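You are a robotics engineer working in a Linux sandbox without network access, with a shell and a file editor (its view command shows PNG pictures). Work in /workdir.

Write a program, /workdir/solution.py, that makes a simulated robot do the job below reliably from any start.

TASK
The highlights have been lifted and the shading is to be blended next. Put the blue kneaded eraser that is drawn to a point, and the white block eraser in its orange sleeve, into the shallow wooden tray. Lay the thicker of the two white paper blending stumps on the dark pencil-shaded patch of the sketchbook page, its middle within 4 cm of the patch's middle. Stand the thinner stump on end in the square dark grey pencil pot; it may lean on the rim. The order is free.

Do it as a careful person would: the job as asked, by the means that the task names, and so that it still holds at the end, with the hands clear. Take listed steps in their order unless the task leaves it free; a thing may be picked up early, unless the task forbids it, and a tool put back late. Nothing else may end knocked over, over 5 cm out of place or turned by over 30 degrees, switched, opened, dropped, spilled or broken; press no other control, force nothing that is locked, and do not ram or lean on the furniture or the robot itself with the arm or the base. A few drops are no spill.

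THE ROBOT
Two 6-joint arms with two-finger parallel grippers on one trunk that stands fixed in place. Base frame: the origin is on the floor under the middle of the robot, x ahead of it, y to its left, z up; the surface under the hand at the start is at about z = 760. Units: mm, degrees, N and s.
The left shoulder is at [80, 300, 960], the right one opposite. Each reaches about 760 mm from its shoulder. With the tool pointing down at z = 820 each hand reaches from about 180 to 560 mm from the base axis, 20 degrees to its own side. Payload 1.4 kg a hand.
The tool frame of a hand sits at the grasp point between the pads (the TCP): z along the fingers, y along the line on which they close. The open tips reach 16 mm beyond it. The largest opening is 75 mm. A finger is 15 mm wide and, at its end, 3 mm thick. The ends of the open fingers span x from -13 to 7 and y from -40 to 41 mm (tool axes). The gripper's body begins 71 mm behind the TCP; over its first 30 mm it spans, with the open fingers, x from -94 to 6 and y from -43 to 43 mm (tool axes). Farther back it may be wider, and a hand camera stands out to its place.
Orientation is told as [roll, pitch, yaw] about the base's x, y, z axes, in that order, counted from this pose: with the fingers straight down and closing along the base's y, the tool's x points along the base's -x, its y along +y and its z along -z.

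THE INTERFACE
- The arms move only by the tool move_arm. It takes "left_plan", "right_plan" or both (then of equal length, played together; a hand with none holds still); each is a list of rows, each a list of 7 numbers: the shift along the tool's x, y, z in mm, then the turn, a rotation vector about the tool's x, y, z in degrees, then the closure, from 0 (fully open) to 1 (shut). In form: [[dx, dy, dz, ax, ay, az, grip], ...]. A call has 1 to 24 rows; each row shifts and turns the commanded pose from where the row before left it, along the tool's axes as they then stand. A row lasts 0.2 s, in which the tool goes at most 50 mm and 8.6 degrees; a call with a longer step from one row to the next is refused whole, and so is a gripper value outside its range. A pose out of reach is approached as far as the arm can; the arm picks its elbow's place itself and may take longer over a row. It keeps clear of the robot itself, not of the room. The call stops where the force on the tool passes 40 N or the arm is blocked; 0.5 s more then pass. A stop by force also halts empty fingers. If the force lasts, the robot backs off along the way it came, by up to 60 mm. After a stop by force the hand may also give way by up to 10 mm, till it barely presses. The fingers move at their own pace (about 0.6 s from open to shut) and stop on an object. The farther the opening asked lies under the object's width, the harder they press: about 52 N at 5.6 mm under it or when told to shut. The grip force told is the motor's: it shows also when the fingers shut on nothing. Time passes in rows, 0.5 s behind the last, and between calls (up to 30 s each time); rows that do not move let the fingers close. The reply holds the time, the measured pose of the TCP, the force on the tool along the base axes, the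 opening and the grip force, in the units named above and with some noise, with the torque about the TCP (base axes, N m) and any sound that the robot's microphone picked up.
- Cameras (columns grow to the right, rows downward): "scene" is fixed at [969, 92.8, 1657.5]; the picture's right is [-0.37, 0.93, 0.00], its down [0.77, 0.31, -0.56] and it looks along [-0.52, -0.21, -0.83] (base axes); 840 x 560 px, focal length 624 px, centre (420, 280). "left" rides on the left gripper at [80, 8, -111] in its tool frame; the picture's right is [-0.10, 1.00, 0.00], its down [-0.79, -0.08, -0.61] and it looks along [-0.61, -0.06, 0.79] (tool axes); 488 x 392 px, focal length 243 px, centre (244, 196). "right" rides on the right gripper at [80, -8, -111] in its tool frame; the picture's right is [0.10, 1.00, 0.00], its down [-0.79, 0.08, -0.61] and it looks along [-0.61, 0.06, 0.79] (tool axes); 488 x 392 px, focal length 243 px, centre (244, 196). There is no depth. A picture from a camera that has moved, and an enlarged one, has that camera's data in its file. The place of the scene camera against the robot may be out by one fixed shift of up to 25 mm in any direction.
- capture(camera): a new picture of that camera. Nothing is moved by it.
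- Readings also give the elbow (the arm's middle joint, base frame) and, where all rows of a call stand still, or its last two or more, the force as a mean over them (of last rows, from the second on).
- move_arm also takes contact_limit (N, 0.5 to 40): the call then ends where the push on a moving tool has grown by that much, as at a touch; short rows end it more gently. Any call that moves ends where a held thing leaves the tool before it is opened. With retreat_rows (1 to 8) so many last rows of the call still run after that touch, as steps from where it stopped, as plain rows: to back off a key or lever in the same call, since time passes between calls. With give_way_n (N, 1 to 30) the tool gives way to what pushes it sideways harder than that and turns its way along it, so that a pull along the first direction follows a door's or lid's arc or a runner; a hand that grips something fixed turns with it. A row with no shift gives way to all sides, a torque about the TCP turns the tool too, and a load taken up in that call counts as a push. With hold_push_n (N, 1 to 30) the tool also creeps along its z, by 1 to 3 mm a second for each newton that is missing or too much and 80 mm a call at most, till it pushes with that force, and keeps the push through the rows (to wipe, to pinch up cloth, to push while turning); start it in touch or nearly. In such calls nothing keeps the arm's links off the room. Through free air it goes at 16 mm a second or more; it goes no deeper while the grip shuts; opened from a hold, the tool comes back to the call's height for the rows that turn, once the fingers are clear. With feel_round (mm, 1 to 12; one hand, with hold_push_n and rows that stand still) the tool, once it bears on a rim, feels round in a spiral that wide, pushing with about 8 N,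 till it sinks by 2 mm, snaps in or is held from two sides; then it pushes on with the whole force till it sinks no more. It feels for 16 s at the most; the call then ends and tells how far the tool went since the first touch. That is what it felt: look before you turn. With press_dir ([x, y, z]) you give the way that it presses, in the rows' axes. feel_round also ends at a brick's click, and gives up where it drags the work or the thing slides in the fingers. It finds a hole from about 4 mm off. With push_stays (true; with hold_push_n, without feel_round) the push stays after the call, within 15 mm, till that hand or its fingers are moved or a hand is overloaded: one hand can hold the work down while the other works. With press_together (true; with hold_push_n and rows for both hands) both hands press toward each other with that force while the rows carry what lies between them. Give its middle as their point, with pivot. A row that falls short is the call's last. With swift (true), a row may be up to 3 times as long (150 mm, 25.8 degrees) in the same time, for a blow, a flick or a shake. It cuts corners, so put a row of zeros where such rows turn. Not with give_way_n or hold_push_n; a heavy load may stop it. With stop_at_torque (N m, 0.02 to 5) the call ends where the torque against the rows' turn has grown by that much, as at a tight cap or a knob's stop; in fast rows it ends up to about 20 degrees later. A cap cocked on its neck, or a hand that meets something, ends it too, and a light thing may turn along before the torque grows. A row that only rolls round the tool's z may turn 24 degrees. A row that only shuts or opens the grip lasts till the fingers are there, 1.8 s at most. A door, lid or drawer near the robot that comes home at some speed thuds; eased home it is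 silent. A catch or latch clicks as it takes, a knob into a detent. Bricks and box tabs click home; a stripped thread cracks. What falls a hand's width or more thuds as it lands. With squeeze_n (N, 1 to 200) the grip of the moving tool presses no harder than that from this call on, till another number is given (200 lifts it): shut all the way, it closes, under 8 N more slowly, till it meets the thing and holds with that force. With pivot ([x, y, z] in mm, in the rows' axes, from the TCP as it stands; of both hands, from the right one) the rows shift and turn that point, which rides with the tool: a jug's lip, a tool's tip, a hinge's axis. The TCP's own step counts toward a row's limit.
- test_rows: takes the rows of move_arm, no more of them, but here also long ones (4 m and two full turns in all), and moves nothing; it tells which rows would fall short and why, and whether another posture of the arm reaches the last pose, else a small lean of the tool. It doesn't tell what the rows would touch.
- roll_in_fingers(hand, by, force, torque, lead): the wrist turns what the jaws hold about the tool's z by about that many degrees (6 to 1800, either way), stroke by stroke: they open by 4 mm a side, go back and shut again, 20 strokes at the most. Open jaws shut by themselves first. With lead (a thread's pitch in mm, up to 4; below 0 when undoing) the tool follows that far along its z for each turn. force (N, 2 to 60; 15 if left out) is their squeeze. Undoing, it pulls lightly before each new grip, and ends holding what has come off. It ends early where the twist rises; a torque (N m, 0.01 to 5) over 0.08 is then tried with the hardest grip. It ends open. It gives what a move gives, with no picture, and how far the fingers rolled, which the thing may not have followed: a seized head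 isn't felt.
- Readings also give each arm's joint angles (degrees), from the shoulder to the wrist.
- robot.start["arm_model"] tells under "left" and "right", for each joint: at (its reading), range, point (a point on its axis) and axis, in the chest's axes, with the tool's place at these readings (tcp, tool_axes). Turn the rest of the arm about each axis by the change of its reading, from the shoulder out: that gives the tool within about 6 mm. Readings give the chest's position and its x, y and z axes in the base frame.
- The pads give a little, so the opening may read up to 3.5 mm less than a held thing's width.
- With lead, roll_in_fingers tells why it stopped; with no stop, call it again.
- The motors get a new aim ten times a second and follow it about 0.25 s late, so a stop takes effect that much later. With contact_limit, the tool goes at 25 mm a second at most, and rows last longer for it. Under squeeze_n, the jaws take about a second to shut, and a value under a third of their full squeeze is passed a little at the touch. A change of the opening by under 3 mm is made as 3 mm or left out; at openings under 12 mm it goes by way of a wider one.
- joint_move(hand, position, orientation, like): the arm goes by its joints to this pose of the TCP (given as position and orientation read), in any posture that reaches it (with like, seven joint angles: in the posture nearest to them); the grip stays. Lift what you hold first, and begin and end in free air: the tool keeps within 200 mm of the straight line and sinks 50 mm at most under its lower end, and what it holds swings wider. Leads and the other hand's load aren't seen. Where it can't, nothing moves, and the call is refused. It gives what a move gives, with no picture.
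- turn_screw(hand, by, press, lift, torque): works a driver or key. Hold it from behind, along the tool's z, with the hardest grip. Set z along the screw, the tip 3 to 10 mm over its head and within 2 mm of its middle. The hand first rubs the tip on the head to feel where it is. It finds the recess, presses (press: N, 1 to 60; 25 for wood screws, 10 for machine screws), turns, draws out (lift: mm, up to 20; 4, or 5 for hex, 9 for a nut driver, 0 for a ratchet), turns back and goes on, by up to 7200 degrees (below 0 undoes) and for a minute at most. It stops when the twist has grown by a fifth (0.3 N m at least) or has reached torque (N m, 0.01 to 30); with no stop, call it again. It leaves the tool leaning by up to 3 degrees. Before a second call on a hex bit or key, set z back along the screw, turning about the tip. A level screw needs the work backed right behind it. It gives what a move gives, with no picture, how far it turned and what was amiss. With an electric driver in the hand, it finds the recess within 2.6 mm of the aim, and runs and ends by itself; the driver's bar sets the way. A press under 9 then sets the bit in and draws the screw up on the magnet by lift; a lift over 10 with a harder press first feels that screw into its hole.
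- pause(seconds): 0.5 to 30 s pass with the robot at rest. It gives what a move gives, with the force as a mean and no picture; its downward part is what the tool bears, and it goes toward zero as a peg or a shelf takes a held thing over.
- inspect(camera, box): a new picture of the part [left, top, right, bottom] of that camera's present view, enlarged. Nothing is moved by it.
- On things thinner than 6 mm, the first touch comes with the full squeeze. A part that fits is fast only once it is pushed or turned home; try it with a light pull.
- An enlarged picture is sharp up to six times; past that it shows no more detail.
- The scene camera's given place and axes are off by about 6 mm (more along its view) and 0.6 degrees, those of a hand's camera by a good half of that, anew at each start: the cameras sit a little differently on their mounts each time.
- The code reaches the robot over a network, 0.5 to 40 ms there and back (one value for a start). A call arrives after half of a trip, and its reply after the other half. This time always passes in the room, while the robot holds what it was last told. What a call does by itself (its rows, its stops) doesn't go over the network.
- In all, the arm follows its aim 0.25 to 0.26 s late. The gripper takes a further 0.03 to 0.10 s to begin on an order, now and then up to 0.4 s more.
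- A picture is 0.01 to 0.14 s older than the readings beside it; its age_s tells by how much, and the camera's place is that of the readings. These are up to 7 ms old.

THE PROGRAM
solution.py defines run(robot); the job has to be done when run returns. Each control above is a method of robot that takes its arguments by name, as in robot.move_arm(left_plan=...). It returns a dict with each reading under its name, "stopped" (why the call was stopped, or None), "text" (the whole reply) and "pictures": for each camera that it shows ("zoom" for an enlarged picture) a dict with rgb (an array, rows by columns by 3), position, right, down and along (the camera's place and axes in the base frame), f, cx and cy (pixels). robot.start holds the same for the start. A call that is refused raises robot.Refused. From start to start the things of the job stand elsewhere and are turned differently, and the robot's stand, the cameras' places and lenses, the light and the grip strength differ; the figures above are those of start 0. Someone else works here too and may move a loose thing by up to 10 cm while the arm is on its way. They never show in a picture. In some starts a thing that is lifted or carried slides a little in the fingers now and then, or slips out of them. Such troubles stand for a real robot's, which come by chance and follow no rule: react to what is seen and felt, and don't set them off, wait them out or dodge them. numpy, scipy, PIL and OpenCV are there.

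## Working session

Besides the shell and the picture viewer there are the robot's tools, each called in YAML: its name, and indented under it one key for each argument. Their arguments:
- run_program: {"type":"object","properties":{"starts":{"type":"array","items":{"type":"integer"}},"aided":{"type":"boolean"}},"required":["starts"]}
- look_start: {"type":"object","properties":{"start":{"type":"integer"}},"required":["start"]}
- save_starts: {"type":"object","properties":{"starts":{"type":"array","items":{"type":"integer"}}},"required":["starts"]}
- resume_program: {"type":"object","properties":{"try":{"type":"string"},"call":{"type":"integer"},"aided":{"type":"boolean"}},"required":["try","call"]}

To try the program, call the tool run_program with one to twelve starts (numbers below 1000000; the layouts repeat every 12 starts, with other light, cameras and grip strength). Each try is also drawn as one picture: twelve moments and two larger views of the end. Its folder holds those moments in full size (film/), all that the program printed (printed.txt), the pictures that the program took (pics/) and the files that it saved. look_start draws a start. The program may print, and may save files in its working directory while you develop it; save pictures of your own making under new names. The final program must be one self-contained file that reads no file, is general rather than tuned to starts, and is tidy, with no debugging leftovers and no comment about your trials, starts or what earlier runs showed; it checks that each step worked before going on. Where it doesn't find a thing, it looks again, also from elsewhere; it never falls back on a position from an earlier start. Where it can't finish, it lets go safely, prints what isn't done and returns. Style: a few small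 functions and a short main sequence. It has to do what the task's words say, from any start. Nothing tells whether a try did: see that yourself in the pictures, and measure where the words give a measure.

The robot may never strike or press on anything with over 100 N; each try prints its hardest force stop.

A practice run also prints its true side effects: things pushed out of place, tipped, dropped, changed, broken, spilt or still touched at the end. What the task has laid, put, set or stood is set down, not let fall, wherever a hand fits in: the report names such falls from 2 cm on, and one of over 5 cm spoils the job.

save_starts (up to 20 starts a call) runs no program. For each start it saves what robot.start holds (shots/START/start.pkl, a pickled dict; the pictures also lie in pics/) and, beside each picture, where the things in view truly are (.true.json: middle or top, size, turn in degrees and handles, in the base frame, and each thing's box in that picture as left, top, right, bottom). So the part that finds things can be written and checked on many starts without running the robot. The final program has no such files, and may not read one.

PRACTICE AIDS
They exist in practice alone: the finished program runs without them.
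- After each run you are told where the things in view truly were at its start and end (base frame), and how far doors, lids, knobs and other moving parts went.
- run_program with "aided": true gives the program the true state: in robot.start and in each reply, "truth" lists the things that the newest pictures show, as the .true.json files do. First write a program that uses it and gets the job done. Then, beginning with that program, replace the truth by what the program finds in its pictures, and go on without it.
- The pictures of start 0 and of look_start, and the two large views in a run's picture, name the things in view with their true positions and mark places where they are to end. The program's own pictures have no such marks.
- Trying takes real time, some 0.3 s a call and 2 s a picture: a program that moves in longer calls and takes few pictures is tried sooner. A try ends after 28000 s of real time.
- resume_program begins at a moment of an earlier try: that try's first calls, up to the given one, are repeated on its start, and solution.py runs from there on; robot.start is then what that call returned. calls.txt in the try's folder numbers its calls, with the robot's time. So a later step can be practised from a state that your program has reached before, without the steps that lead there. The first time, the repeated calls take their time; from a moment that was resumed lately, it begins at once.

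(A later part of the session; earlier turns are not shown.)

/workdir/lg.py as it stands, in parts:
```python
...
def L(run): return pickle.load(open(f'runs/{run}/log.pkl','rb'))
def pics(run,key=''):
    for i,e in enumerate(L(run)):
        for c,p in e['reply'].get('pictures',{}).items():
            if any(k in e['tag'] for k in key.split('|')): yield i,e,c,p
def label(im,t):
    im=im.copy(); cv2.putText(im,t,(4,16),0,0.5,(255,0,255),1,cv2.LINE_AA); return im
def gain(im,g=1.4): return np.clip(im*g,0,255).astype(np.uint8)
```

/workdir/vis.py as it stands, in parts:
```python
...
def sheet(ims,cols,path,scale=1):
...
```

```bash
cd /workdir && wc -l parts/* && cat parts/a_head.py parts/c_arm.py parts/d_plan.py
```

```text
   77 parts/a_head.py
   85 parts/c_arm.py
   97 parts/d_plan.py
  109 parts/e_hand.py
  117 parts/f_main.py
   20 parts/x_aided.py
   24 parts/x_fake.py
  529 total
"""Tidy a drawing desk: both erasers into the tray, the thick blending stump onto
the shaded patch, the thin one upright into the pencil pot.

Things are found by fitting their known shapes to pictures: first in the scene
camera, then in the hand's camera as the hand comes near. Heights are found by
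touch. Lengths are in mm and angles in degrees, in the base frame.
"""
from dataclasses import dataclass, replace
from itertools import product

import cv2
import numpy as np
from scipy.spatial.transform import Rotation

TABLE = 760.0
UP = np.array([0.0, 0.0, 1.0])
TOOL_DOWN = np.diag([-1.0, 1.0, -1.0])

# Length, width and height of the things of the job.
SIZES = {
    "kneaded eraser": (46, 25, 17),
    "block eraser": (58, 22, 13),
    "thick stump": (145, 12, 12),
    "thin stump": (130, 8, 8),
    "tray": (190, 110, 18),
    "pot": (78, 78, 98),
    "patch": (170, 80, 5),
}


class Setback(Exception):
    """A step did not work; the job goes on from a fresh look."""


@dataclass
class Thing:
    name: str
    xy: np.ndarray
    yaw: float
    score: float = 0.0

    @property
    def size(self):
        return SIZES[self.name]

    @property
    def axis(self):
        return heading(self.yaw)

    def at(self, z):
        return np.append(self.xy, z)

    def local(self, points):
        """Offsets of points from the middle, along and across the thing."""
        return (np.asarray(points)[..., :2] - self.xy) @ turn(UP * self.yaw)[:2, :2]


def turn(vector):
    return Rotation.from_rotvec(vector, degrees=True).as_matrix()


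def turn_vector(matrix):
    return Rotation.from_matrix(matrix).as_rotvec(degrees=True)


def heading(yaw):
    return np.array([np.cos(np.radians(yaw)), np.sin(np.radians(yaw)), 0.0])


def norm(vector):
    return np.linalg.norm(vector, axis=-1)


def dot(a, b):
    return np.sum(a * b, axis=-1)


# ---------------------------------------------------------------- the arm's geometry

ARM_FOOT = np.array([60.0, 300.0, 960.0])  # of the left arm; the right one mirrors it
SHOULDER, UPPER_ARM, FOREARM, WRIST = 20.0, 263.9, 252.3, 73.9
FOREARM_KINK = 13.8
TCP_FROM_WRIST = np.array([44.0, 0.0, 166.5])
JOINT_LOW = np.array([-110.0, -60.0, 28.0, -88.0, 2.0, -118.0])
JOINT_HIGH = np.array([110.0, 118.0, 165.0, 88.0, 178.0, 118.0])
TRUNK_FRONT, TRUNK_TOP = 145.0, 860.0
MIRROR = {"left": np.array([1, 1, 1]), "right": np.array([1, -1, 1])}
FINGERTIP = np.array([-2.0, 0.0, 16.0])


def joints_for(side, position, axes):
    """The six joint angles for tool poses (arrays of them, too); NaN out of reach."""
    x, z = axes[..., 0] * MIRROR[side], axes[..., 2] * MIRROR[side]
    wrist = (position - axes @ TCP_FROM_WRIST) * MIRROR[side] - ARM_FOOT
    radius = norm(wrist[..., :2])
    out = wrist * [1, 1, 0] / radius[..., None]
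    swing = np.arcsin(np.clip(dot(z, np.cross(UP, out)), -1, 1))
    pitch = np.arctan2(dot(z, out), z[..., 2]) % (2 * np.pi)
    hinge = np.sin(pitch)[..., None] * UP - np.cos(pitch)[..., None] * out
    roll = np.arctan2(dot(x, np.cross(z, hinge)), -dot(x, hinge))
    r, h = radius - SHOULDER - WRIST * np.sin(pitch), wrist[..., 2] - WRIST * np.cos(pitch)
    cosine = (r * r + h * h - UPPER_ARM**2 - FOREARM**2) / (2 * UPPER_ARM * FOREARM)
    bend = np.arccos(np.where(abs(cosine) <= 1, cosine, np.nan))
    lift = np.arctan2(r, h) - np.arctan2(FOREARM * np.sin(bend), UPPER_ARM + FOREARM * np.cos(bend))
    angles = [-np.arctan2(out[..., 1], out[..., 0]), lift, bend, pitch - lift - bend, swing, roll]
    return np.degrees(np.stack(angles, -1)) + [0, 0, FOREARM_KINK, -FOREARM_KINK, 90, 0]


def pose_for(side, joints):
    """The tool's position and axes at six joint angles."""
    out = heading(-joints[0])
    slopes = np.radians(np.cumsum(joints[1:4]) - [0, FOREARM_KINK, 0])
    upper, fore, link = (np.sin(s) * out + np.cos(s) * UP for s in slopes)
    hinge = np.cross(link, np.cross(UP, out))
    z = turn(hinge * (joints[4] - 90)) @ link
    x = turn(-z * joints[5]) @ -hinge
    wrist = ARM_FOOT + SHOULDER * out + UPPER_ARM * upper + FOREARM * fore + WRIST * link
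    x, z, wrist = x * MIRROR[side], z * MIRROR[side], wrist * MIRROR[side]
    axes = np.column_stack([x, np.cross(z, x), z])
    return wrist + axes @ TCP_FROM_WRIST, axes


def joint_room(side, position, axes):
    """Degrees left to the nearest joint limit; negative where there are none."""
    joints = joints_for(side, position, axes)
    return np.nan_to_num(np.minimum(joints - JOINT_LOW, JOINT_HIGH - joints).min(-1), nan=-99)


def hull(gap):
    """Points on the outside of the hand in tool axes: (fingers, everything behind them)."""
    fingers = [(x, s * (gap / 2 + 3 + 0.25 * (16 - z)), z)
               for z, back in ((16, -9), (0, -25), (-16, -42), (-33, -60))
               for x in np.linspace(back, 5, 3) for s in (-1, 1)]
    wide = max(45, gap / 2 + 25)
    body = list(product(np.linspace(-94, 6, 5), (-wide, 0, wide), (-52, -90)))
    wrist = list(product((-76, -44, -12), (-32, 32), (-125, -165, -200)))
    camera = list(product((45, 70, 96), (-20, 20), (-110, -135)))
    return np.array(fingers), np.array(body + wrist + camera, float)


def distance_to(thing, points):
    """How far points lie from a thing; of the tray only the rim counts."""
    beyond = abs(thing.local(points)) - np.array(thing.size[:2]) / 2
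    aside = norm(np.maximum(beyond, 0)) + np.minimum(beyond.max(-1), 0)
    aside = abs(aside) if thing.name == "tray" else aside
    above = points[..., 2] - TABLE - thing.size[2]
    return np.hypot(np.maximum(aside, 0), np.maximum(above, 0)) + np.minimum(np.maximum(aside, above), 0)


def strain(side, position, axes, gap, obstacles):
    """A cost for tool poses that grows near joint limits, obstacles and the trunk."""
    fingers, body = (position[..., None, :] + part @ np.swapaxes(axes, -1, -2) for part in hull(gap))
    off_trunk = np.maximum(body[..., 0] - TRUNK_FRONT, body[..., 2] - TRUNK_TOP)
    room = np.minimum(body[..., 2] - TABLE - 15, off_trunk - 10).min(-1)
    for thing in obstacles:
        room = np.minimum(room, distance_to(thing, body).min(-1))
        room = np.minimum(room, distance_to(thing, fingers).min(-1) + 6)
    slack = joint_room(side, position, axes)
    cost = 3 * np.clip(1 - room / 30, 0, 1) ** 2 + 2 * np.clip(1 - slack / 20, 0, 1) ** 2
    return np.where((room > 4) & (slack > 3), cost, np.inf)


# ---------------------------------------------------------------- choosing how to grip and set down

GRIP_SHIFTS = {"kneaded eraser": (-4,), "block eraser": (0, -10, 10),
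               "thick stump": (0, -20, 20, -35, 35, -45, 45), "thin stump": (0, -20, 20, -42, 42)}
SPARE_GAP = 24.0  # the fingers come down this much wider than the thing
LOOK_HEIGHT = 105.0
POT_FLOOR = TABLE + 3


@dataclass
class Grip:
    """A way to take a lying thing from above, closing across it."""
    side: str
    shift: float  # of the fingertips along the thing, from its middle
    flip: float   # 0: the camera is on the side that the thing's axis points to; 180: opposite
    lean: float   # along the thing, fingertips away from the camera
    roll: float   # about the thing

    def pose(self, thing, floor):
        """The tool's pose with the lower fingertip on the floor under the thing."""
        axes = (turn(UP * (thing.yaw + self.flip + 180)) @ turn([self.roll, 0, 0])
                @ turn([0, -self.lean, 0]) @ TOOL_DOWN)
        half_gap = (thing.size[1] + SPARE_GAP) / 2
        tips = thing.at(floor + 7 * abs(axes[2, 0]) + half_gap * abs(axes[2, 1])) + self.shift * thing.axis
        return tips - axes @ FINGERTIP, axes

    def look_pose(self, thing, floor):
        """A pose above, from which the hand's camera sees the whole thing."""
        position, axes = replace(self, shift=self.shift / 3).pose(thing, floor)
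        back = -axes[:, 2] if self.lean > 0 else UP
        return position + LOOK_HEIGHT * back, axes

    def held(self, thing, floor):
        """The thing's middle and axes, told in the tool's frame."""
        position, axes = self.pose(thing, floor)
        return (thing.at(floor + thing.size[2] / 2) - position) @ axes, axes.T @ turn(UP * thing.yaw)


def lying_places(thing, goal, spots):
    """Middles, axes and costs for a thing that lies on the goal, best along it."""
    places = [(goal.at(TABLE + 5 + thing.size[2] / 2) + along * goal.axis + across * heading(goal.yaw + 90),
               turn(UP * (goal.yaw + spin)),
               cost + (1.0 if goal.name == "patch" else 0.2) * np.sin(np.radians(spin)) ** 2)
              for (along, across, cost), spin in product(spots, range(0, 360, 15))]
    return tuple(map(np.array, zip(*places)))


def standing_places(thing, pot):
    """Middles, axes and costs for a stump on either end in the pot, leaning a little towards a wall."""
    places = []
    for way, (tilt, cost) in product(range(0, 360, 45), ((9, 0.0), (16, 0.8))):
        lean = turn(heading(pot.yaw + way + 90) * tilt)
        foot = pot.at(POT_FLOOR + 4) + 5 * heading(pot.yaw + way)
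        places += [(foot + lean @ UP * thing.size[0] / 2, lean @ turn(UP * spin) @ turn([0, end, 0]), cost)
                   for end, spin in product((90, -90), range(0, 360, 15))]
    return tuple(map(np.array, zip(*places)))


def best_place(side, held, places, rise, obstacles):
    """The cheapest tool pose that puts the held thing in one of the places: (cost, position, axes)."""
    middles, frames, costs = places
    axes = frames @ held[1].T
    positions = middles - axes @ held[0]
    over = 30 if rise > 100 else -99
    able = np.flatnonzero((joint_room(side, positions, axes) > 3) & (positions[:, 2] > middles[:, 2] + over))
    if not able.size:
        return np.inf, None, None
    positions, axes = positions[able], axes[able]
    costs = (costs[able] + strain(side, positions, axes, 30, obstacles)
             + 0.5 * strain(side, positions + rise * UP, axes, 30, obstacles))
    best = np.argmin(costs)
    return costs[best], positions[best], axes[best]


def choose_grip(thing, floor, places, rise, obstacles):
    """The grip, of either hand, that best serves taking the thing and setting it down: (cost, grip)."""
    leans = (0, 10, -10, 20, 30, 40) + ((-18, -25) if thing.name == "thin stump" else ())
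    grips = [Grip(*values) for values in
             product(MIRROR, GRIP_SHIFTS[thing.name], (0, 180), leans, (0, -6, 6, -12, 12))]
    gap = thing.size[1] + SPARE_GAP
    ranked = []
    for grip in grips:
        cost = (strain(grip.side, *grip.pose(thing, floor), gap, obstacles)
                + 0.5 * strain(grip.side, *grip.look_pose(thing, floor), gap, obstacles)
                + (grip.lean / 35) ** 2 + (grip.roll / 7) ** 2 + (grip.shift / 45) ** 2)
        if np.isfinite(cost):
            ranked.append((cost, grip))
    best_cost, best = np.inf, None
    for cost, grip in sorted(ranked, key=lambda entry: entry[0]):
        if cost >= best_cost:
            break
        cost += best_place(grip.side, grip.held(thing, floor), places, rise, obstacles)[0]
        if cost < best_cost:
            best_cost, best = cost, grip
    return best_cost, best
```

```bash
cd /workdir && cat parts/e_hand.py parts/f_main.py parts/x_aided.py parts/x_fake.py; cat lg.py vis.py truth.py
```

```text
# ---------------------------------------------------------------- moving a hand

OPEN_GAP = 75.0
FRICTION_LAG = np.array([0.12, 0.6, 0.25, 0.25, 0.15, 0.2])  # degrees that each joint trails its aim
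TOUCH_RANGE = 20.0  # how far from the reckoned height a surface may be felt
PARK_JOINTS = np.array([-66.0, 20.0, 80.0, 70.0, 90.0, 0.0])


class Hand:
    """One arm. Its joints are soft, so it keeps the commanded pose (aim) beside the one it reads."""

    def __init__(self, robot, side):
        self.robot, self.side = robot, side
        self.closure = 0.0
        self.load = np.empty((0, 3))  # the ends of what it holds, in tool axes
        self.note(robot.start)
        self.aim = self.position, self.axes

    def note(self, reply):
        self.position = np.array(reply[f"{self.side}_position"])
        angles = reply[f"{self.side}_orientation"]
        self.axes = Rotation.from_euler("xyz", angles, degrees=True).as_matrix() @ TOOL_DOWN
        self.joints = np.delete(reply[f"{self.side}_joint angles"], 2)
        self.gap = reply[f"{self.side}_finger_gap"]

    def play(self, rows, **options):
        for first in range(0, len(rows), 24):
            plan = [[*map(float, row), self.closure] for row in rows[first:first + 24]]
            reply = self.robot.move_arm(**{f"{self.side}_plan": plan}, **options)
            self.note(reply)
            if reply["stopped"]:
                self.aim = self.position, self.axes
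                raise Setback(reply["stopped"])

    def follow(self, poses, stride=30.0):
        """Go through the poses in straight lines, by at most `stride` mm a row."""
        rows = []
        for position, axes in poses:
            shift, spin = position - self.aim[0], turn_vector(self.aim[1].T @ axes)
            count = int(max(1, np.ceil(norm(shift) / stride), np.ceil(norm(spin) / 8)))
            rows += [[*shift @ self.aim[1] @ turn(spin * i / count) / count, *spin / count] for i in range(count)]
            self.aim = position, axes
        self.play(rows)

    def set_gap(self, gap, **options):
        self.closure = float(np.clip(1 - gap / OPEN_GAP, 0, 1))
        self.play([np.zeros(6)] * 4, **options)

    def travel(self, position, axes, obstacles=()):
        """Swing to a pose by the joints, high when empty and low over the table when laden."""
        start, goal = self.joints, joints_for(self.side, position, axes)
        if np.isnan(goal).any():
            raise Setback("a pose is out of reach")
        points = np.vstack([*hull(self.gap), self.load])
        lowest = TABLE + (35 if len(self.load) else 150)
        poses = []
        for joints in np.linspace(start, goal, 2 + int(abs(goal - start).max() / 4)):
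            for _ in range(90):
                pose = pose_for(self.side, joints)
                placed = pose[0] + points @ pose[1].T
                if placed[:, 2].min() > lowest and all(distance_to(o, placed).min() > 20 for o in obstacles):
                    break
                joints[1] -= 0.5
            poses.append(pose)
        self.follow(poses + [(position, axes)], 45.0)

    def reach(self, position, axes, stride=10.0):
        """Go to a pose close by, leading each joint by what its friction holds it back."""
        goal, lead = joints_for(self.side, position, axes), joints_for(self.side, *self.aim) - self.joints
        if np.isnan(goal).any():
            raise Setback("a pose is out of reach")
        way = np.sign(goal - self.joints) * (abs(goal - self.joints) > 0.1)
        lead = np.nan_to_num(lead)
        lead = np.where(way == 0, lead, way * np.maximum(way * lead, FRICTION_LAG))
        self.follow([pose_for(self.side, goal + lead)], stride)

    def lower_to(self, position, axes):
        """Come down to a pose in free air, the last bit in a move of its own."""
        if self.position[2] > position[2] + 15 or norm((position - self.position)[:2]) > 4:
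            self.reach(position + 8 * UP, axes)
        self.reach(position, axes)

    def touch_down(self, position, axes):
        """Sink towards a pose, and past it if need be, till the hand stops following; then stop pressing."""
        heights = [self.position[2]]
        while len(heights) < 3 or heights[-3] - heights[-1] > 1.5:
            if heights[-1] < position[2] - TOUCH_RANGE:
                raise Setback("the hand felt nothing under it")
            self.reach(np.append(position[:2], heights[-1] - 3.5), axes)
            heights.append(self.position[2])
        lead = np.nan_to_num(joints_for(self.side, *self.aim) - self.joints)
        self.follow([pose_for(self.side, self.joints + np.clip(lead, -FRICTION_LAG, FRICTION_LAG))])
        if heights[-1] > position[2] + TOUCH_RANGE:
            raise Setback("the hand met something on its way down")

    def rise(self, height):
        """Go straight up as far as the arm can, and from there on back towards the robot as well."""
        inward = -heading(-self.joints[0]) * MIRROR[self.side]
        for slant in (0.0, 0.3, 0.6, 1.0):
            position = self.position + height * (UP + slant * inward)
            if joint_room(self.side, position, self.axes) > -2:
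                break
        self.reach(position, self.axes)

    def park(self):
        self.closure = 0.0
        self.travel(*pose_for(self.side, PARK_JOINTS))


# ---------------------------------------------------------------- the job

JOBS = (("kneaded eraser", "tray"), ("block eraser", "tray"), ("thick stump", "patch"), ("thin stump", "pot"))
SQUEEZE = {"kneaded eraser": 12, "block eraser": 15, "thick stump": 20, "thin stump": 20}


def pick(hand, thing, floor, grip):
    """Take a thing, steering by the hand's camera; returns how it sits in the hand."""
    hand.closure = 0.0
    hand.travel(*grip.look_pose(thing, floor))
    seen = look(hand, thing, floor, 'hover')
    if seen is None or norm(seen.xy - thing.xy) > 45:
        raise Setback(f"the {thing.name} is not where it was")
    hand.set_gap(thing.size[1] + SPARE_GAP)
    for height in (45, 24):
        position, axes = grip.pose(seen, floor)
        hand.lower_to(position + height * UP, axes)
        seen = look(hand, seen, floor, f'near{height}')
    position, axes = grip.pose(seen, floor)
    hand.touch_down(position, axes)
    dbg('touch', thing.name, (hand.position - position).round(1))
    look(hand, seen, floor, 'touch')
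    hand.set_gap(0, squeeze_n=SQUEEZE[thing.name])
    hand.set_gap(0)
    dbg('gap', hand.gap)
    if hand.gap < 3:
        raise Setback(f"the fingers missed the {thing.name}")
    middle, frame = grip.held(seen, floor)
    hand.load = middle + np.outer([-0.5, 0, 0.5], frame[:, 0] * thing.size[0])
    hand.rise(45)
    look(hand, seen, floor, 'lifted')
    return middle, frame


def lay(hand, thing, held, places, obstacles):
    cost, position, axes = best_place(hand.side, held, places, 45, obstacles)
    hand.travel(position + 45 * UP, axes, obstacles)
    look(hand, thing, TABLE, 'above')
    hand.robot.capture(camera='scene')
    hand.lower_to(position + 24 * UP, axes)
    hand.touch_down(position, axes)
    dbg('set', thing.name, (hand.position - position).round(1), hand.gap)
    look(hand, thing, TABLE, 'set')
    hand.load = hand.load[:0]
    hand.set_gap(hand.gap + 8)
    hand.set_gap(thing.size[1] + SPARE_GAP)
    hand.rise(60)
    look(hand, thing, TABLE, 'released')


def stand(hand, thing, held, pot, obstacles):
    cost, position, axes = best_place(hand.side, held, standing_places(thing, pot), 125, obstacles)
    hand.travel(position + 125 * UP, axes, obstacles)
    for height in (120, 100, 30):
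        hand.lower_to(position + height * UP, axes)
        look(hand, thing, TABLE, f'pot{height}')
        zoom(hand.robot, pot.at(870), 100, f'zpot{height}')
        dbg('held', (hand.position + hand.axes @ held[0]).round(), (hand.axes @ held[1][:, 0]).round(2), LAST.get('thin stump'))
    hand.touch_down(position - 4 * UP, axes)
    dbg('stood', (hand.position - position).round(1), hand.gap)
    look(hand, thing, TABLE, 'potset')
    hand.rise(2)
    dbg('eased', (hand.position - position).round(1), hand.gap)
    hand.load = hand.load[:0]
    hand.set_gap(14)
    hand.set_gap(26)
    hand.rise(110)
    look(hand, thing, TABLE, 'potreleased')


def transfer(hands, world, name, goal, spots):
    thing = world[name]
    floor = TABLE + (5 if name in ("kneaded eraser", "thick stump") else 0)
    obstacles = [other for key, other in world.items() if key not in (name, "patch")]
    if goal.name == "pot":
        places, rise = standing_places(thing, goal), 125
    else:
        places, rise = lying_places(thing, goal, spots), 45
    cost, grip = choose_grip(thing, floor, places, rise, obstacles)
    dbg('plan', name, round(cost, 2), grip)
    if grip is None or (goal.name == "pot" and cost > 4.5):
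        return False
    hand = hands[grip.side]
    held = pick(hand, thing, floor, grip)
    if goal.name == "pot":
        stand(hand, thing, held, goal, obstacles)
    else:
        lay(hand, thing, held, places, obstacles)
    hand.park()
    return True


def main(robot):
    hands = {side: Hand(robot, side) for side in MIRROR}
    for hand in hands.values():
        hand.park()
    world = survey(robot)
    block = world["block eraser"]
    side = np.sign(world["tray"].local(world["kneaded eraser"].xy)[0])
    for name, goal in JOBS:
        spots = [(0, 0, 0)] if goal != "tray" else [(42 * side * (1 if name == "kneaded eraser" else -1), 0, 0)]
        try:
            if not transfer(hands, world, name, world[goal], spots):
                d = block.xy - [60, 300]
                spot = Thing("patch", block.xy + [20, -10], np.degrees(np.arctan2(d[1], d[0])))
                transfer(hands, world, name, spot, [(0, 0, 0)])
                world = survey(robot)
                transfer(hands, world, name, world[goal], spots)
        except Setback as e:
            print('SETBACK', e)
            for hand in hands.values():
                hand.load = hand.load[:0]
                hand.rise(60)
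                hand.park()
        world = survey(robot)


# dev only
import pickle
LOG=[]; LAST={}; TAG=['']
NAMES={'kneaded eraser':'pointed kneaded eraser','block eraser':'white block eraser','thick stump':'thick blending stump','thin stump':'thin blending stump','tray':'wooden tool tray','pot':'pencil pot','book':'sketchbook','phone':'mobile phone'}
DBG=open('dbg.txt','w')
def dbg(*a): print(len(LOG),*a,file=DBG,flush=True)
class Spy:
    def __init__(s,r): s.r=r; s.start=r.start; s.Refused=r.Refused; s.keep('start',{},r.start)
    def keep(s,n,k,rep):
        T={t['name']:t for t in rep.get('truth') or []}
        for a,b in NAMES.items():
            if b in T: LAST[a]={x:y for x,y in T[b].items() if x not in('name','size')}
        LOG.append(dict(call=n,args=k,tag=TAG[0],truth=dict(LAST),reply={a:b for a,b in rep.items() if a not in('truth','text')})); TAG[0]=''
    def __getattr__(s,n):
        def f(**k):
            rep=getattr(s.r,n)(**k); s.keep(n,k,rep); return rep
        return f
def run(robot):
    try: main(Spy(robot))
    finally: pickle.dump(LOG,open('log.pkl','wb'))
PATCH=[]
def fake(name):
    t=LAST[name]; xy=np.array(t['centre'][:2])
    if name=='kneaded eraser':
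        return Thing(name,xy,LAST['book']['yaw']-179+18)
    return Thing(name,xy,t['yaw'])
def survey(robot):
    TAG[0]='survey'; robot.capture(camera='scene')
    W={k:fake(k) for k in SIZES if k!='patch'}
    if not PATCH:
        b=LAST['book']['yaw']; PATCH.append(Thing('patch',W['kneaded eraser'].xy+(turn(UP*(b-179))@[-6,-3,0])[:2],b+90))
    W['patch']=PATCH[0]
    dbg({k[:5]:(LAST[k]['centre'],LAST[k].get('tilt')) for k in SIZES if k!='patch'})
    return W
def look(hand,thing,floor,tag):
    TAG[0]=tag+':'+thing.name; hand.robot.capture(camera=hand.side)
    t=fake(thing.name)
    t.yaw=thing.yaw+(t.yaw-thing.yaw+90)%180-90
    return t
def zoom(robot,X,half,tag):
    p=robot.start['pictures']['scene']
    c=(X-p['position'])@np.array([p['right'],p['down'],p['along']]).T
    u,v=c[:2]/c[2]*p['f']+[p['cx'],p['cy']]; h=half*p['f']/c[2]
    TAG[0]=tag; robot.inspect(camera='scene',box=[int(max(0,u-1.5*h)),int(max(0,v-h)),int(min(840,u+1.5*h)),int(min(560,v+h))])
import pickle,sys,numpy as np
from vis import *
def L(run): return pickle.load(open(f'runs/{run}/log.pkl','rb'))
def pics(run,key=''):
    for i,e in enumerate(L(run)):
        for c,p in e['reply'].get('pictures',{}).items():
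            if any(k in e['tag'] for k in key.split('|')): yield i,e,c,p
def label(im,t):
    im=im.copy(); cv2.putText(im,t,(4,16),0,0.5,(255,0,255),1,cv2.LINE_AA); return im
def gain(im,g=1.4): return np.clip(im*g,0,255).astype(np.uint8)
import numpy as np, cv2, json, pickle
from PIL import Image
def axes(p): return np.array([p['right'],p['down'],p['along']],float)
def project(p,X):
    c=(np.asarray(X,float)-p['position'])@axes(p).T
    return c[...,:2]/c[...,2:]*p['f']+[p['cx'],p['cy']]
def back(p,uv,z):
    uv=np.asarray(uv,float)
    d=np.concatenate([(uv-[p['cx'],p['cy']])/p['f'],np.ones(uv.shape[:-1]+(1,))],-1)@axes(p)
    return p['position']+d*((z-p['position'][2])/d[...,2:])
def top(p,x0,x1,y0,y1,z,res=1.0):
    X,Y=np.meshgrid(np.arange(x0,x1,res),np.arange(y0,y1,res),indexing='ij')
    P=np.stack([X,Y,np.full_like(X,z)],-1)
    uv=project(p,P).astype(np.float32)-0.5
    ok=((P-p['position'])@np.array(p['along']))>1
    uv[~ok]=-10
    return cv2.remap(p['rgb'],uv[...,0],uv[...,1],cv2.INTER_LINEAR)
def load(path):
    p=json.load(open(path+'.json')); p={k:(np.array(v) if isinstance(v,list) else v) for k,v in p.items()}
    p['rgb']=np.array(Image.open(path+'.png').convert('RGB')); return p
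def sheet(ims,cols,path,scale=1):
    h=max(i.shape[0] for i in ims); w=max(i.shape[1] for i in ims)
    rows=(len(ims)+cols-1)//cols
    W=np.zeros((h*rows,w*cols,3),np.uint8)
    for k,i in enumerate(ims):
        if i.ndim==2: i=np.dstack([i]*3)
        W[h*(k//cols):h*(k//cols)+i.shape[0],w*(k%cols):w*(k%cols)+i.shape[1]]=np.clip(i,0,255)
    if scale!=1: W=cv2.resize(W,None,fx=scale,fy=scale,interpolation=cv2.INTER_AREA if scale<1 else cv2.INTER_CUBIC)
    Image.fromarray(W).save(path)
import json,pickle,sys
def truth(s):
    T={}
    for c in ('left','right','scene'):
        try: d=json.load(open(f'shots/{s}/pics/000_{c}.true.json'))
        except FileNotFoundError: continue
        for t in d['things']: T[t['name']]=t
    return T
if __name__=='__main__':
  for s in map(int,sys.argv[1:]):
    T=truth(s); st=pickle.load(open(f'shots/{s}/start.pkl','rb'))
    o=f'{s:3d} '
    for n,a in (('pointed kneaded eraser','kn'),('wooden tool tray','tray'),('white block eraser','blk'),('thick blending stump','thick'),('thin blending stump','thin'),('pencil pot','pot'),('sketchbook','book'),('mobile phone','ph')):
        t=T.get(n)
        o+=f"{a}:"+(','.join(str(int(x)) for x in t['centre'])+(f"/{int(t['yaw'])}" if 'yaw' in t else '') if t else '-')+' '
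    p=st['pictures']['scene']
    print(o); print('     cam',p['position'],p['f'],'L',st['left_position'],'R',st['right_position'],st['chest position'], [ (n,T[n]['size']) for n in ('wooden tool tray','white block eraser','thick blending stump','thin blending stump','pencil pot') if n in T] if s<3 else '')
```

```bash
cd /workdir && ls runs runs/008_start5 runs/008_start5/film && cat runs/008_start5/dbg.txt && cat runs/008_start5/printed.txt | head -30; ls runs/008_start5/pics | head -50
```

```text
runs:
002_start4
003_start0
004_start1
005_start0
005_start3
005_start4
006_start3
007_start3
008_start1
008_start2
008_start4
008_start5
008_start7
008_start9

runs/008_start5:
calls.txt
dbg.txt
film
film.png
log.pkl
pics
printed.txt
solution.py

runs/008_start5/film:
00_0s.png
01_14s.png
02_38s.png
03_50s.png
04_64s.png
05_88s.png
06_101s.png
07_123s.png
08_137s.png
09_156s.png
10_199s.png
11_214s.png
4 {'knead': ([384.0, -145.0, 772.0], None), 'block': ([427.0, 144.0, 766.0], 0), 'thick': ([460.0, -270.0, 771.0], 0), 'thin ': ([519.0, 163.0, 764.0], 0), 'tray': ([420.0, 30.0, 769.0], 0), 'pot': ([625.0, 118.0, 809.0], 0)}
4 plan kneaded eraser 0.01 Grip(side='right', shift=-4, flip=180, lean=0, roll=0)
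24 touch kneaded eraser [-0.3  0.7 -1.3]
27 gap 11.5
42 set kneaded eraser [-0.3  1.   1.4] 8.0
50 {'knead': ([379.0, 33.0, 771.0], None), 'block': ([427.0, 144.0, 766.0], 0), 'thick': ([460.0, -270.0, 771.0], 0), 'thin ': ([519.0, 163.0, 764.0], 0), 'tray': ([419.0, 32.0, 769.0], 0), 'pot': ([625.0, 118.0, 809.0], 0)}
50 plan block eraser 0.08 Grip(side='left', shift=0, flip=180, lean=10, roll=0)
68 touch block eraser [-0.9  0.3  3.9]
71 gap 20.8
85 set block eraser [ 1.  -0.3  4. ] 20.0
93 {'knead': ([380.0, 33.0, 771.0], None), 'block': ([472.0, 45.0, 770.0], 0), 'thick': ([460.0, -270.0, 771.0], 0), 'thin ': ([519.0, 163.0, 764.0], 0), 'tray': ([419.0, 32.0, 769.0], 0), 'pot': ([625.0, 118.0, 809.0], 0)}
93 plan thick stump 0.0 Grip(side='right', shift=0, flip=0, lean=0, roll=0)
111 touch thick stump [ 0.3 -0.2  0.6]
114 gap 11.0
129 set thick stump [-1.1 -1.2 -1. ] 10.8
137 {'knead': ([380.0, 33.0, 771.0], None), 'block': ([472.0, 45.0, 770.0], 0), 'thick': ([379.0, -157.0, 771.0], 0), 'thin ': ([519.0, 163.0, 764.0], 0), 'tray': ([419.0, 32.0, 769.0], 0), 'pot': ([625.0, 118.0, 809.0], 0)}
137 plan thin stump 2.58 Grip(side='left', shift=42, flip=180, lean=0, roll=0)
155 touch thin stump [-1.8 -0.1  0.8]
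158 gap 6.8
166 held [637. 108. 949.] [ 0.13 -0.08  0.99] {'centre': [645.0, 115.0, 926.0], 'yaw': -26.0, 'tilt': 80, 'foot_top_z': [861.0, 990.0]}
170 held [638. 111. 930.] [ 0.14 -0.08  0.99] {'centre': [644.0, 115.0, 908.0], 'yaw': -25.0, 'tilt': 79, 'foot_top_z': [843.0, 973.0]}
174 held [638. 111. 861.] [ 0.14 -0.08  0.99] {'centre': [645.0, 116.0, 839.0], 'yaw': -26.0, 'tilt': 79, 'foot_top_z': [775.0, 904.0]}
180 stood [ 0.5 -0.7 14.1] 6.8
182 eased [ 0.7 -1.6 14.7] 6.8
189 {'knead': ([380.0, 33.0, 771.0], None), 'block': ([472.0, 45.0, 770.0], 0), 'thick': ([379.0, -157.0, 771.0], 0), 'thin ': ([643.0, 51.0, 764.0], 60), 'tray': ([419.0, 32.0, 769.0], 0), 'pot': ([694.0, 110.0, 809.0], 0)}
000_left.json
000_left.png
000_right.json
000_right.png
000_scene.json
000_scene.png
004_scene.json
004_scene.png
008_right.json
008_right.png
012_right.json
012_right.png
016_right.json
016_right.png
028_right.json
028_right.png
033_right.json
033_right.png
036_right.json
036_right.png
037_scene.json
037_scene.png
049_right.json
049_right.png
054_right.json
054_right.png
058_scene.json
058_scene.png
062_left.json
062_left.png
066_left.json
066_left.png
070_left.json
070_left.png
080_left.json
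080_left.png
085_left.json
085_left.png
088_left.json
088_left.png
089_scene.json
089_scene.png
100_left.json
100_left.png
105_left.json
105_left.png
109_scene.json
109_scene.png
111_right.json
111_right.png
```

```bash
cd /workdir && python -c "
from lg import *
LL=L('008_start5')
for i,e in enumerate(LL):
    if i>=160:
        r=e['reply']
        print(i,e['call'],e['tag'],r.get('left_position'),r.get('left_orientation'),r.get('left_finger_gap'),r.get('stopped'),e['truth']['pot']['centre'],e['truth']['thin stump']['centre'],e['truth']['thin stump'].get('tilt'))
ims=[label(gain(cv2.resize(p['rgb'],(588,392)) if c!='left' else p['rgb']),e['tag']) for i,e,c,p in pics('008_start5','pot')]
sheet(ims,3,'v/a.png',0.85)
"
```

```text
160 move_arm  [643.3, 126.4, 971.1] [-34.5, -63.3, 11.4] 6.8 None [657.0, 105.0, 809.0] [639.0, 125.0, 910.0] 67
161 move_arm  [636.9, 117.0, 987.9] [-4.6, -79.5, -24.8] 6.8 None [675.0, 107.0, 809.0] [647.0, 122.0, 923.0] 78
162 move_arm  [633.1, 113.8, 1002.8] [1.6, -81.4, -31.7] 6.8 None [675.0, 107.0, 809.0] [646.0, 118.0, 938.0] 80
163 move_arm  [632.2, 111.2, 989.9] [-0.1, -81.3, -30.0] 6.8 None [675.0, 107.0, 809.0] [645.0, 115.0, 926.0] 80
164 capture pot120:thin stump None None None None [675.0, 107.0, 809.0] [645.0, 115.0, 926.0] 80
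165 inspect zpot120 None None None None [675.0, 107.0, 809.0] [645.0, 115.0, 926.0] 80
166 move_arm  [632.3, 113.1, 981.7] [-1.5, -81.0, -28.7] 6.8 None [675.0, 107.0, 809.0] [644.0, 115.0, 918.0] 80
167 move_arm  [633.0, 113.5, 971.6] [-1.3, -80.7, -28.7] 6.8 None [679.0, 108.0, 809.0] [644.0, 115.0, 908.0] 79
168 capture pot100:thin stump None None None None [679.0, 108.0, 809.0] [644.0, 115.0, 908.0] 79
169 inspect zpot100 None None None None [679.0, 108.0, 809.0] [644.0, 115.0, 908.0] 79
170 move_arm  [633.3, 113.2, 911.6] [-0.2, -80.9, -29.9] 6.8 None [689.0, 110.0, 809.0] [645.0, 115.0, 849.0] 79
171 move_arm  [633.2, 113.7, 902.2] [0.2, -80.9, -30.1] 6.8 None [691.0, 110.0, 809.0] [645.0, 116.0, 839.0] 79
172 capture pot30:thin stump None None None None [691.0, 110.0, 809.0] [645.0, 116.0, 839.0] 79
173 inspect zpot30 None None None None [691.0, 110.0, 809.0] [645.0, 116.0, 839.0] 79
174 move_arm  [633.1, 112.0, 898.4] [0.6, -81.3, -30.6] 6.8 None [692.0, 110.0, 809.0] [645.0, 115.0, 835.0] 80
175 move_arm  [633.4, 112.8, 894.2] [1.1, -81.3, -31.1] 6.8 None [693.0, 110.0, 809.0] [645.0, 115.0, 831.0] 80
176 move_arm  [632.6, 113.6, 887.4] [-1.5, -80.7, -28.4] 6.8 None [693.0, 110.0, 809.0] [644.0, 116.0, 824.0] 79
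177 move_arm  [632.9, 112.7, 886.2] [-0.6, -81.1, -29.5] 6.8 None [693.0, 110.0, 809.0] [644.0, 115.0, 824.0] 79
178 move_arm  [633.6, 112.5, 886.1] [0.2, -81.7, -30.4] 6.8 None [694.0, 110.0, 809.0] [645.0, 115.0, 824.0] 78
179 move_arm  [633.8, 112.5, 886.7] [0.0, -81.7, -30.3] 6.8 None [694.0, 110.0, 809.0] [645.0, 115.0, 824.0] 78
180 capture potset:thin stump None None None None [694.0, 110.0, 809.0] [645.0, 115.0, 824.0] 78
181 move_arm  [634.0, 111.6, 887.3] [-0.2, -81.7, -30.0] 6.8 None [694.0, 110.0, 809.0] [645.0, 115.0, 824.0] 78
182 move_arm  [634.0, 112.0, 887.5] [-0.4, -81.7, -29.9] 13.8 None [694.0, 110.0, 809.0] [645.0, 113.0, 824.0] 77
183 move_arm  [634.2, 112.1, 887.6] [-0.2, -81.7, -29.9] 25.8 None [694.0, 110.0, 809.0] [645.0, 109.0, 823.0] 76
184 move_arm  [634.0, 113.7, 994.8] [-0.7, -81.3, -29.4] 25.8 None [694.0, 110.0, 809.0] [643.0, 51.0, 764.0] 60
185 capture potreleased:thin stump None None None None [694.0, 110.0, 809.0] [643.0, 51.0, 764.0] 60
186 move_arm  [287.1, 631.4, 957.1] [-2.1, -17.0, 56.2] 74.5 None [694.0, 110.0, 809.0] [643.0, 51.0, 764.0] 60
187 move_arm  [207.9, 630.7, 974.7] [-0.2, -9.0, 65.7] 74.5 None [694.0, 110.0, 809.0] [643.0, 51.0, 764.0] 60
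188 capture survey None None None None [694.0, 110.0, 809.0] [643.0, 51.0, 764.0] 60
```

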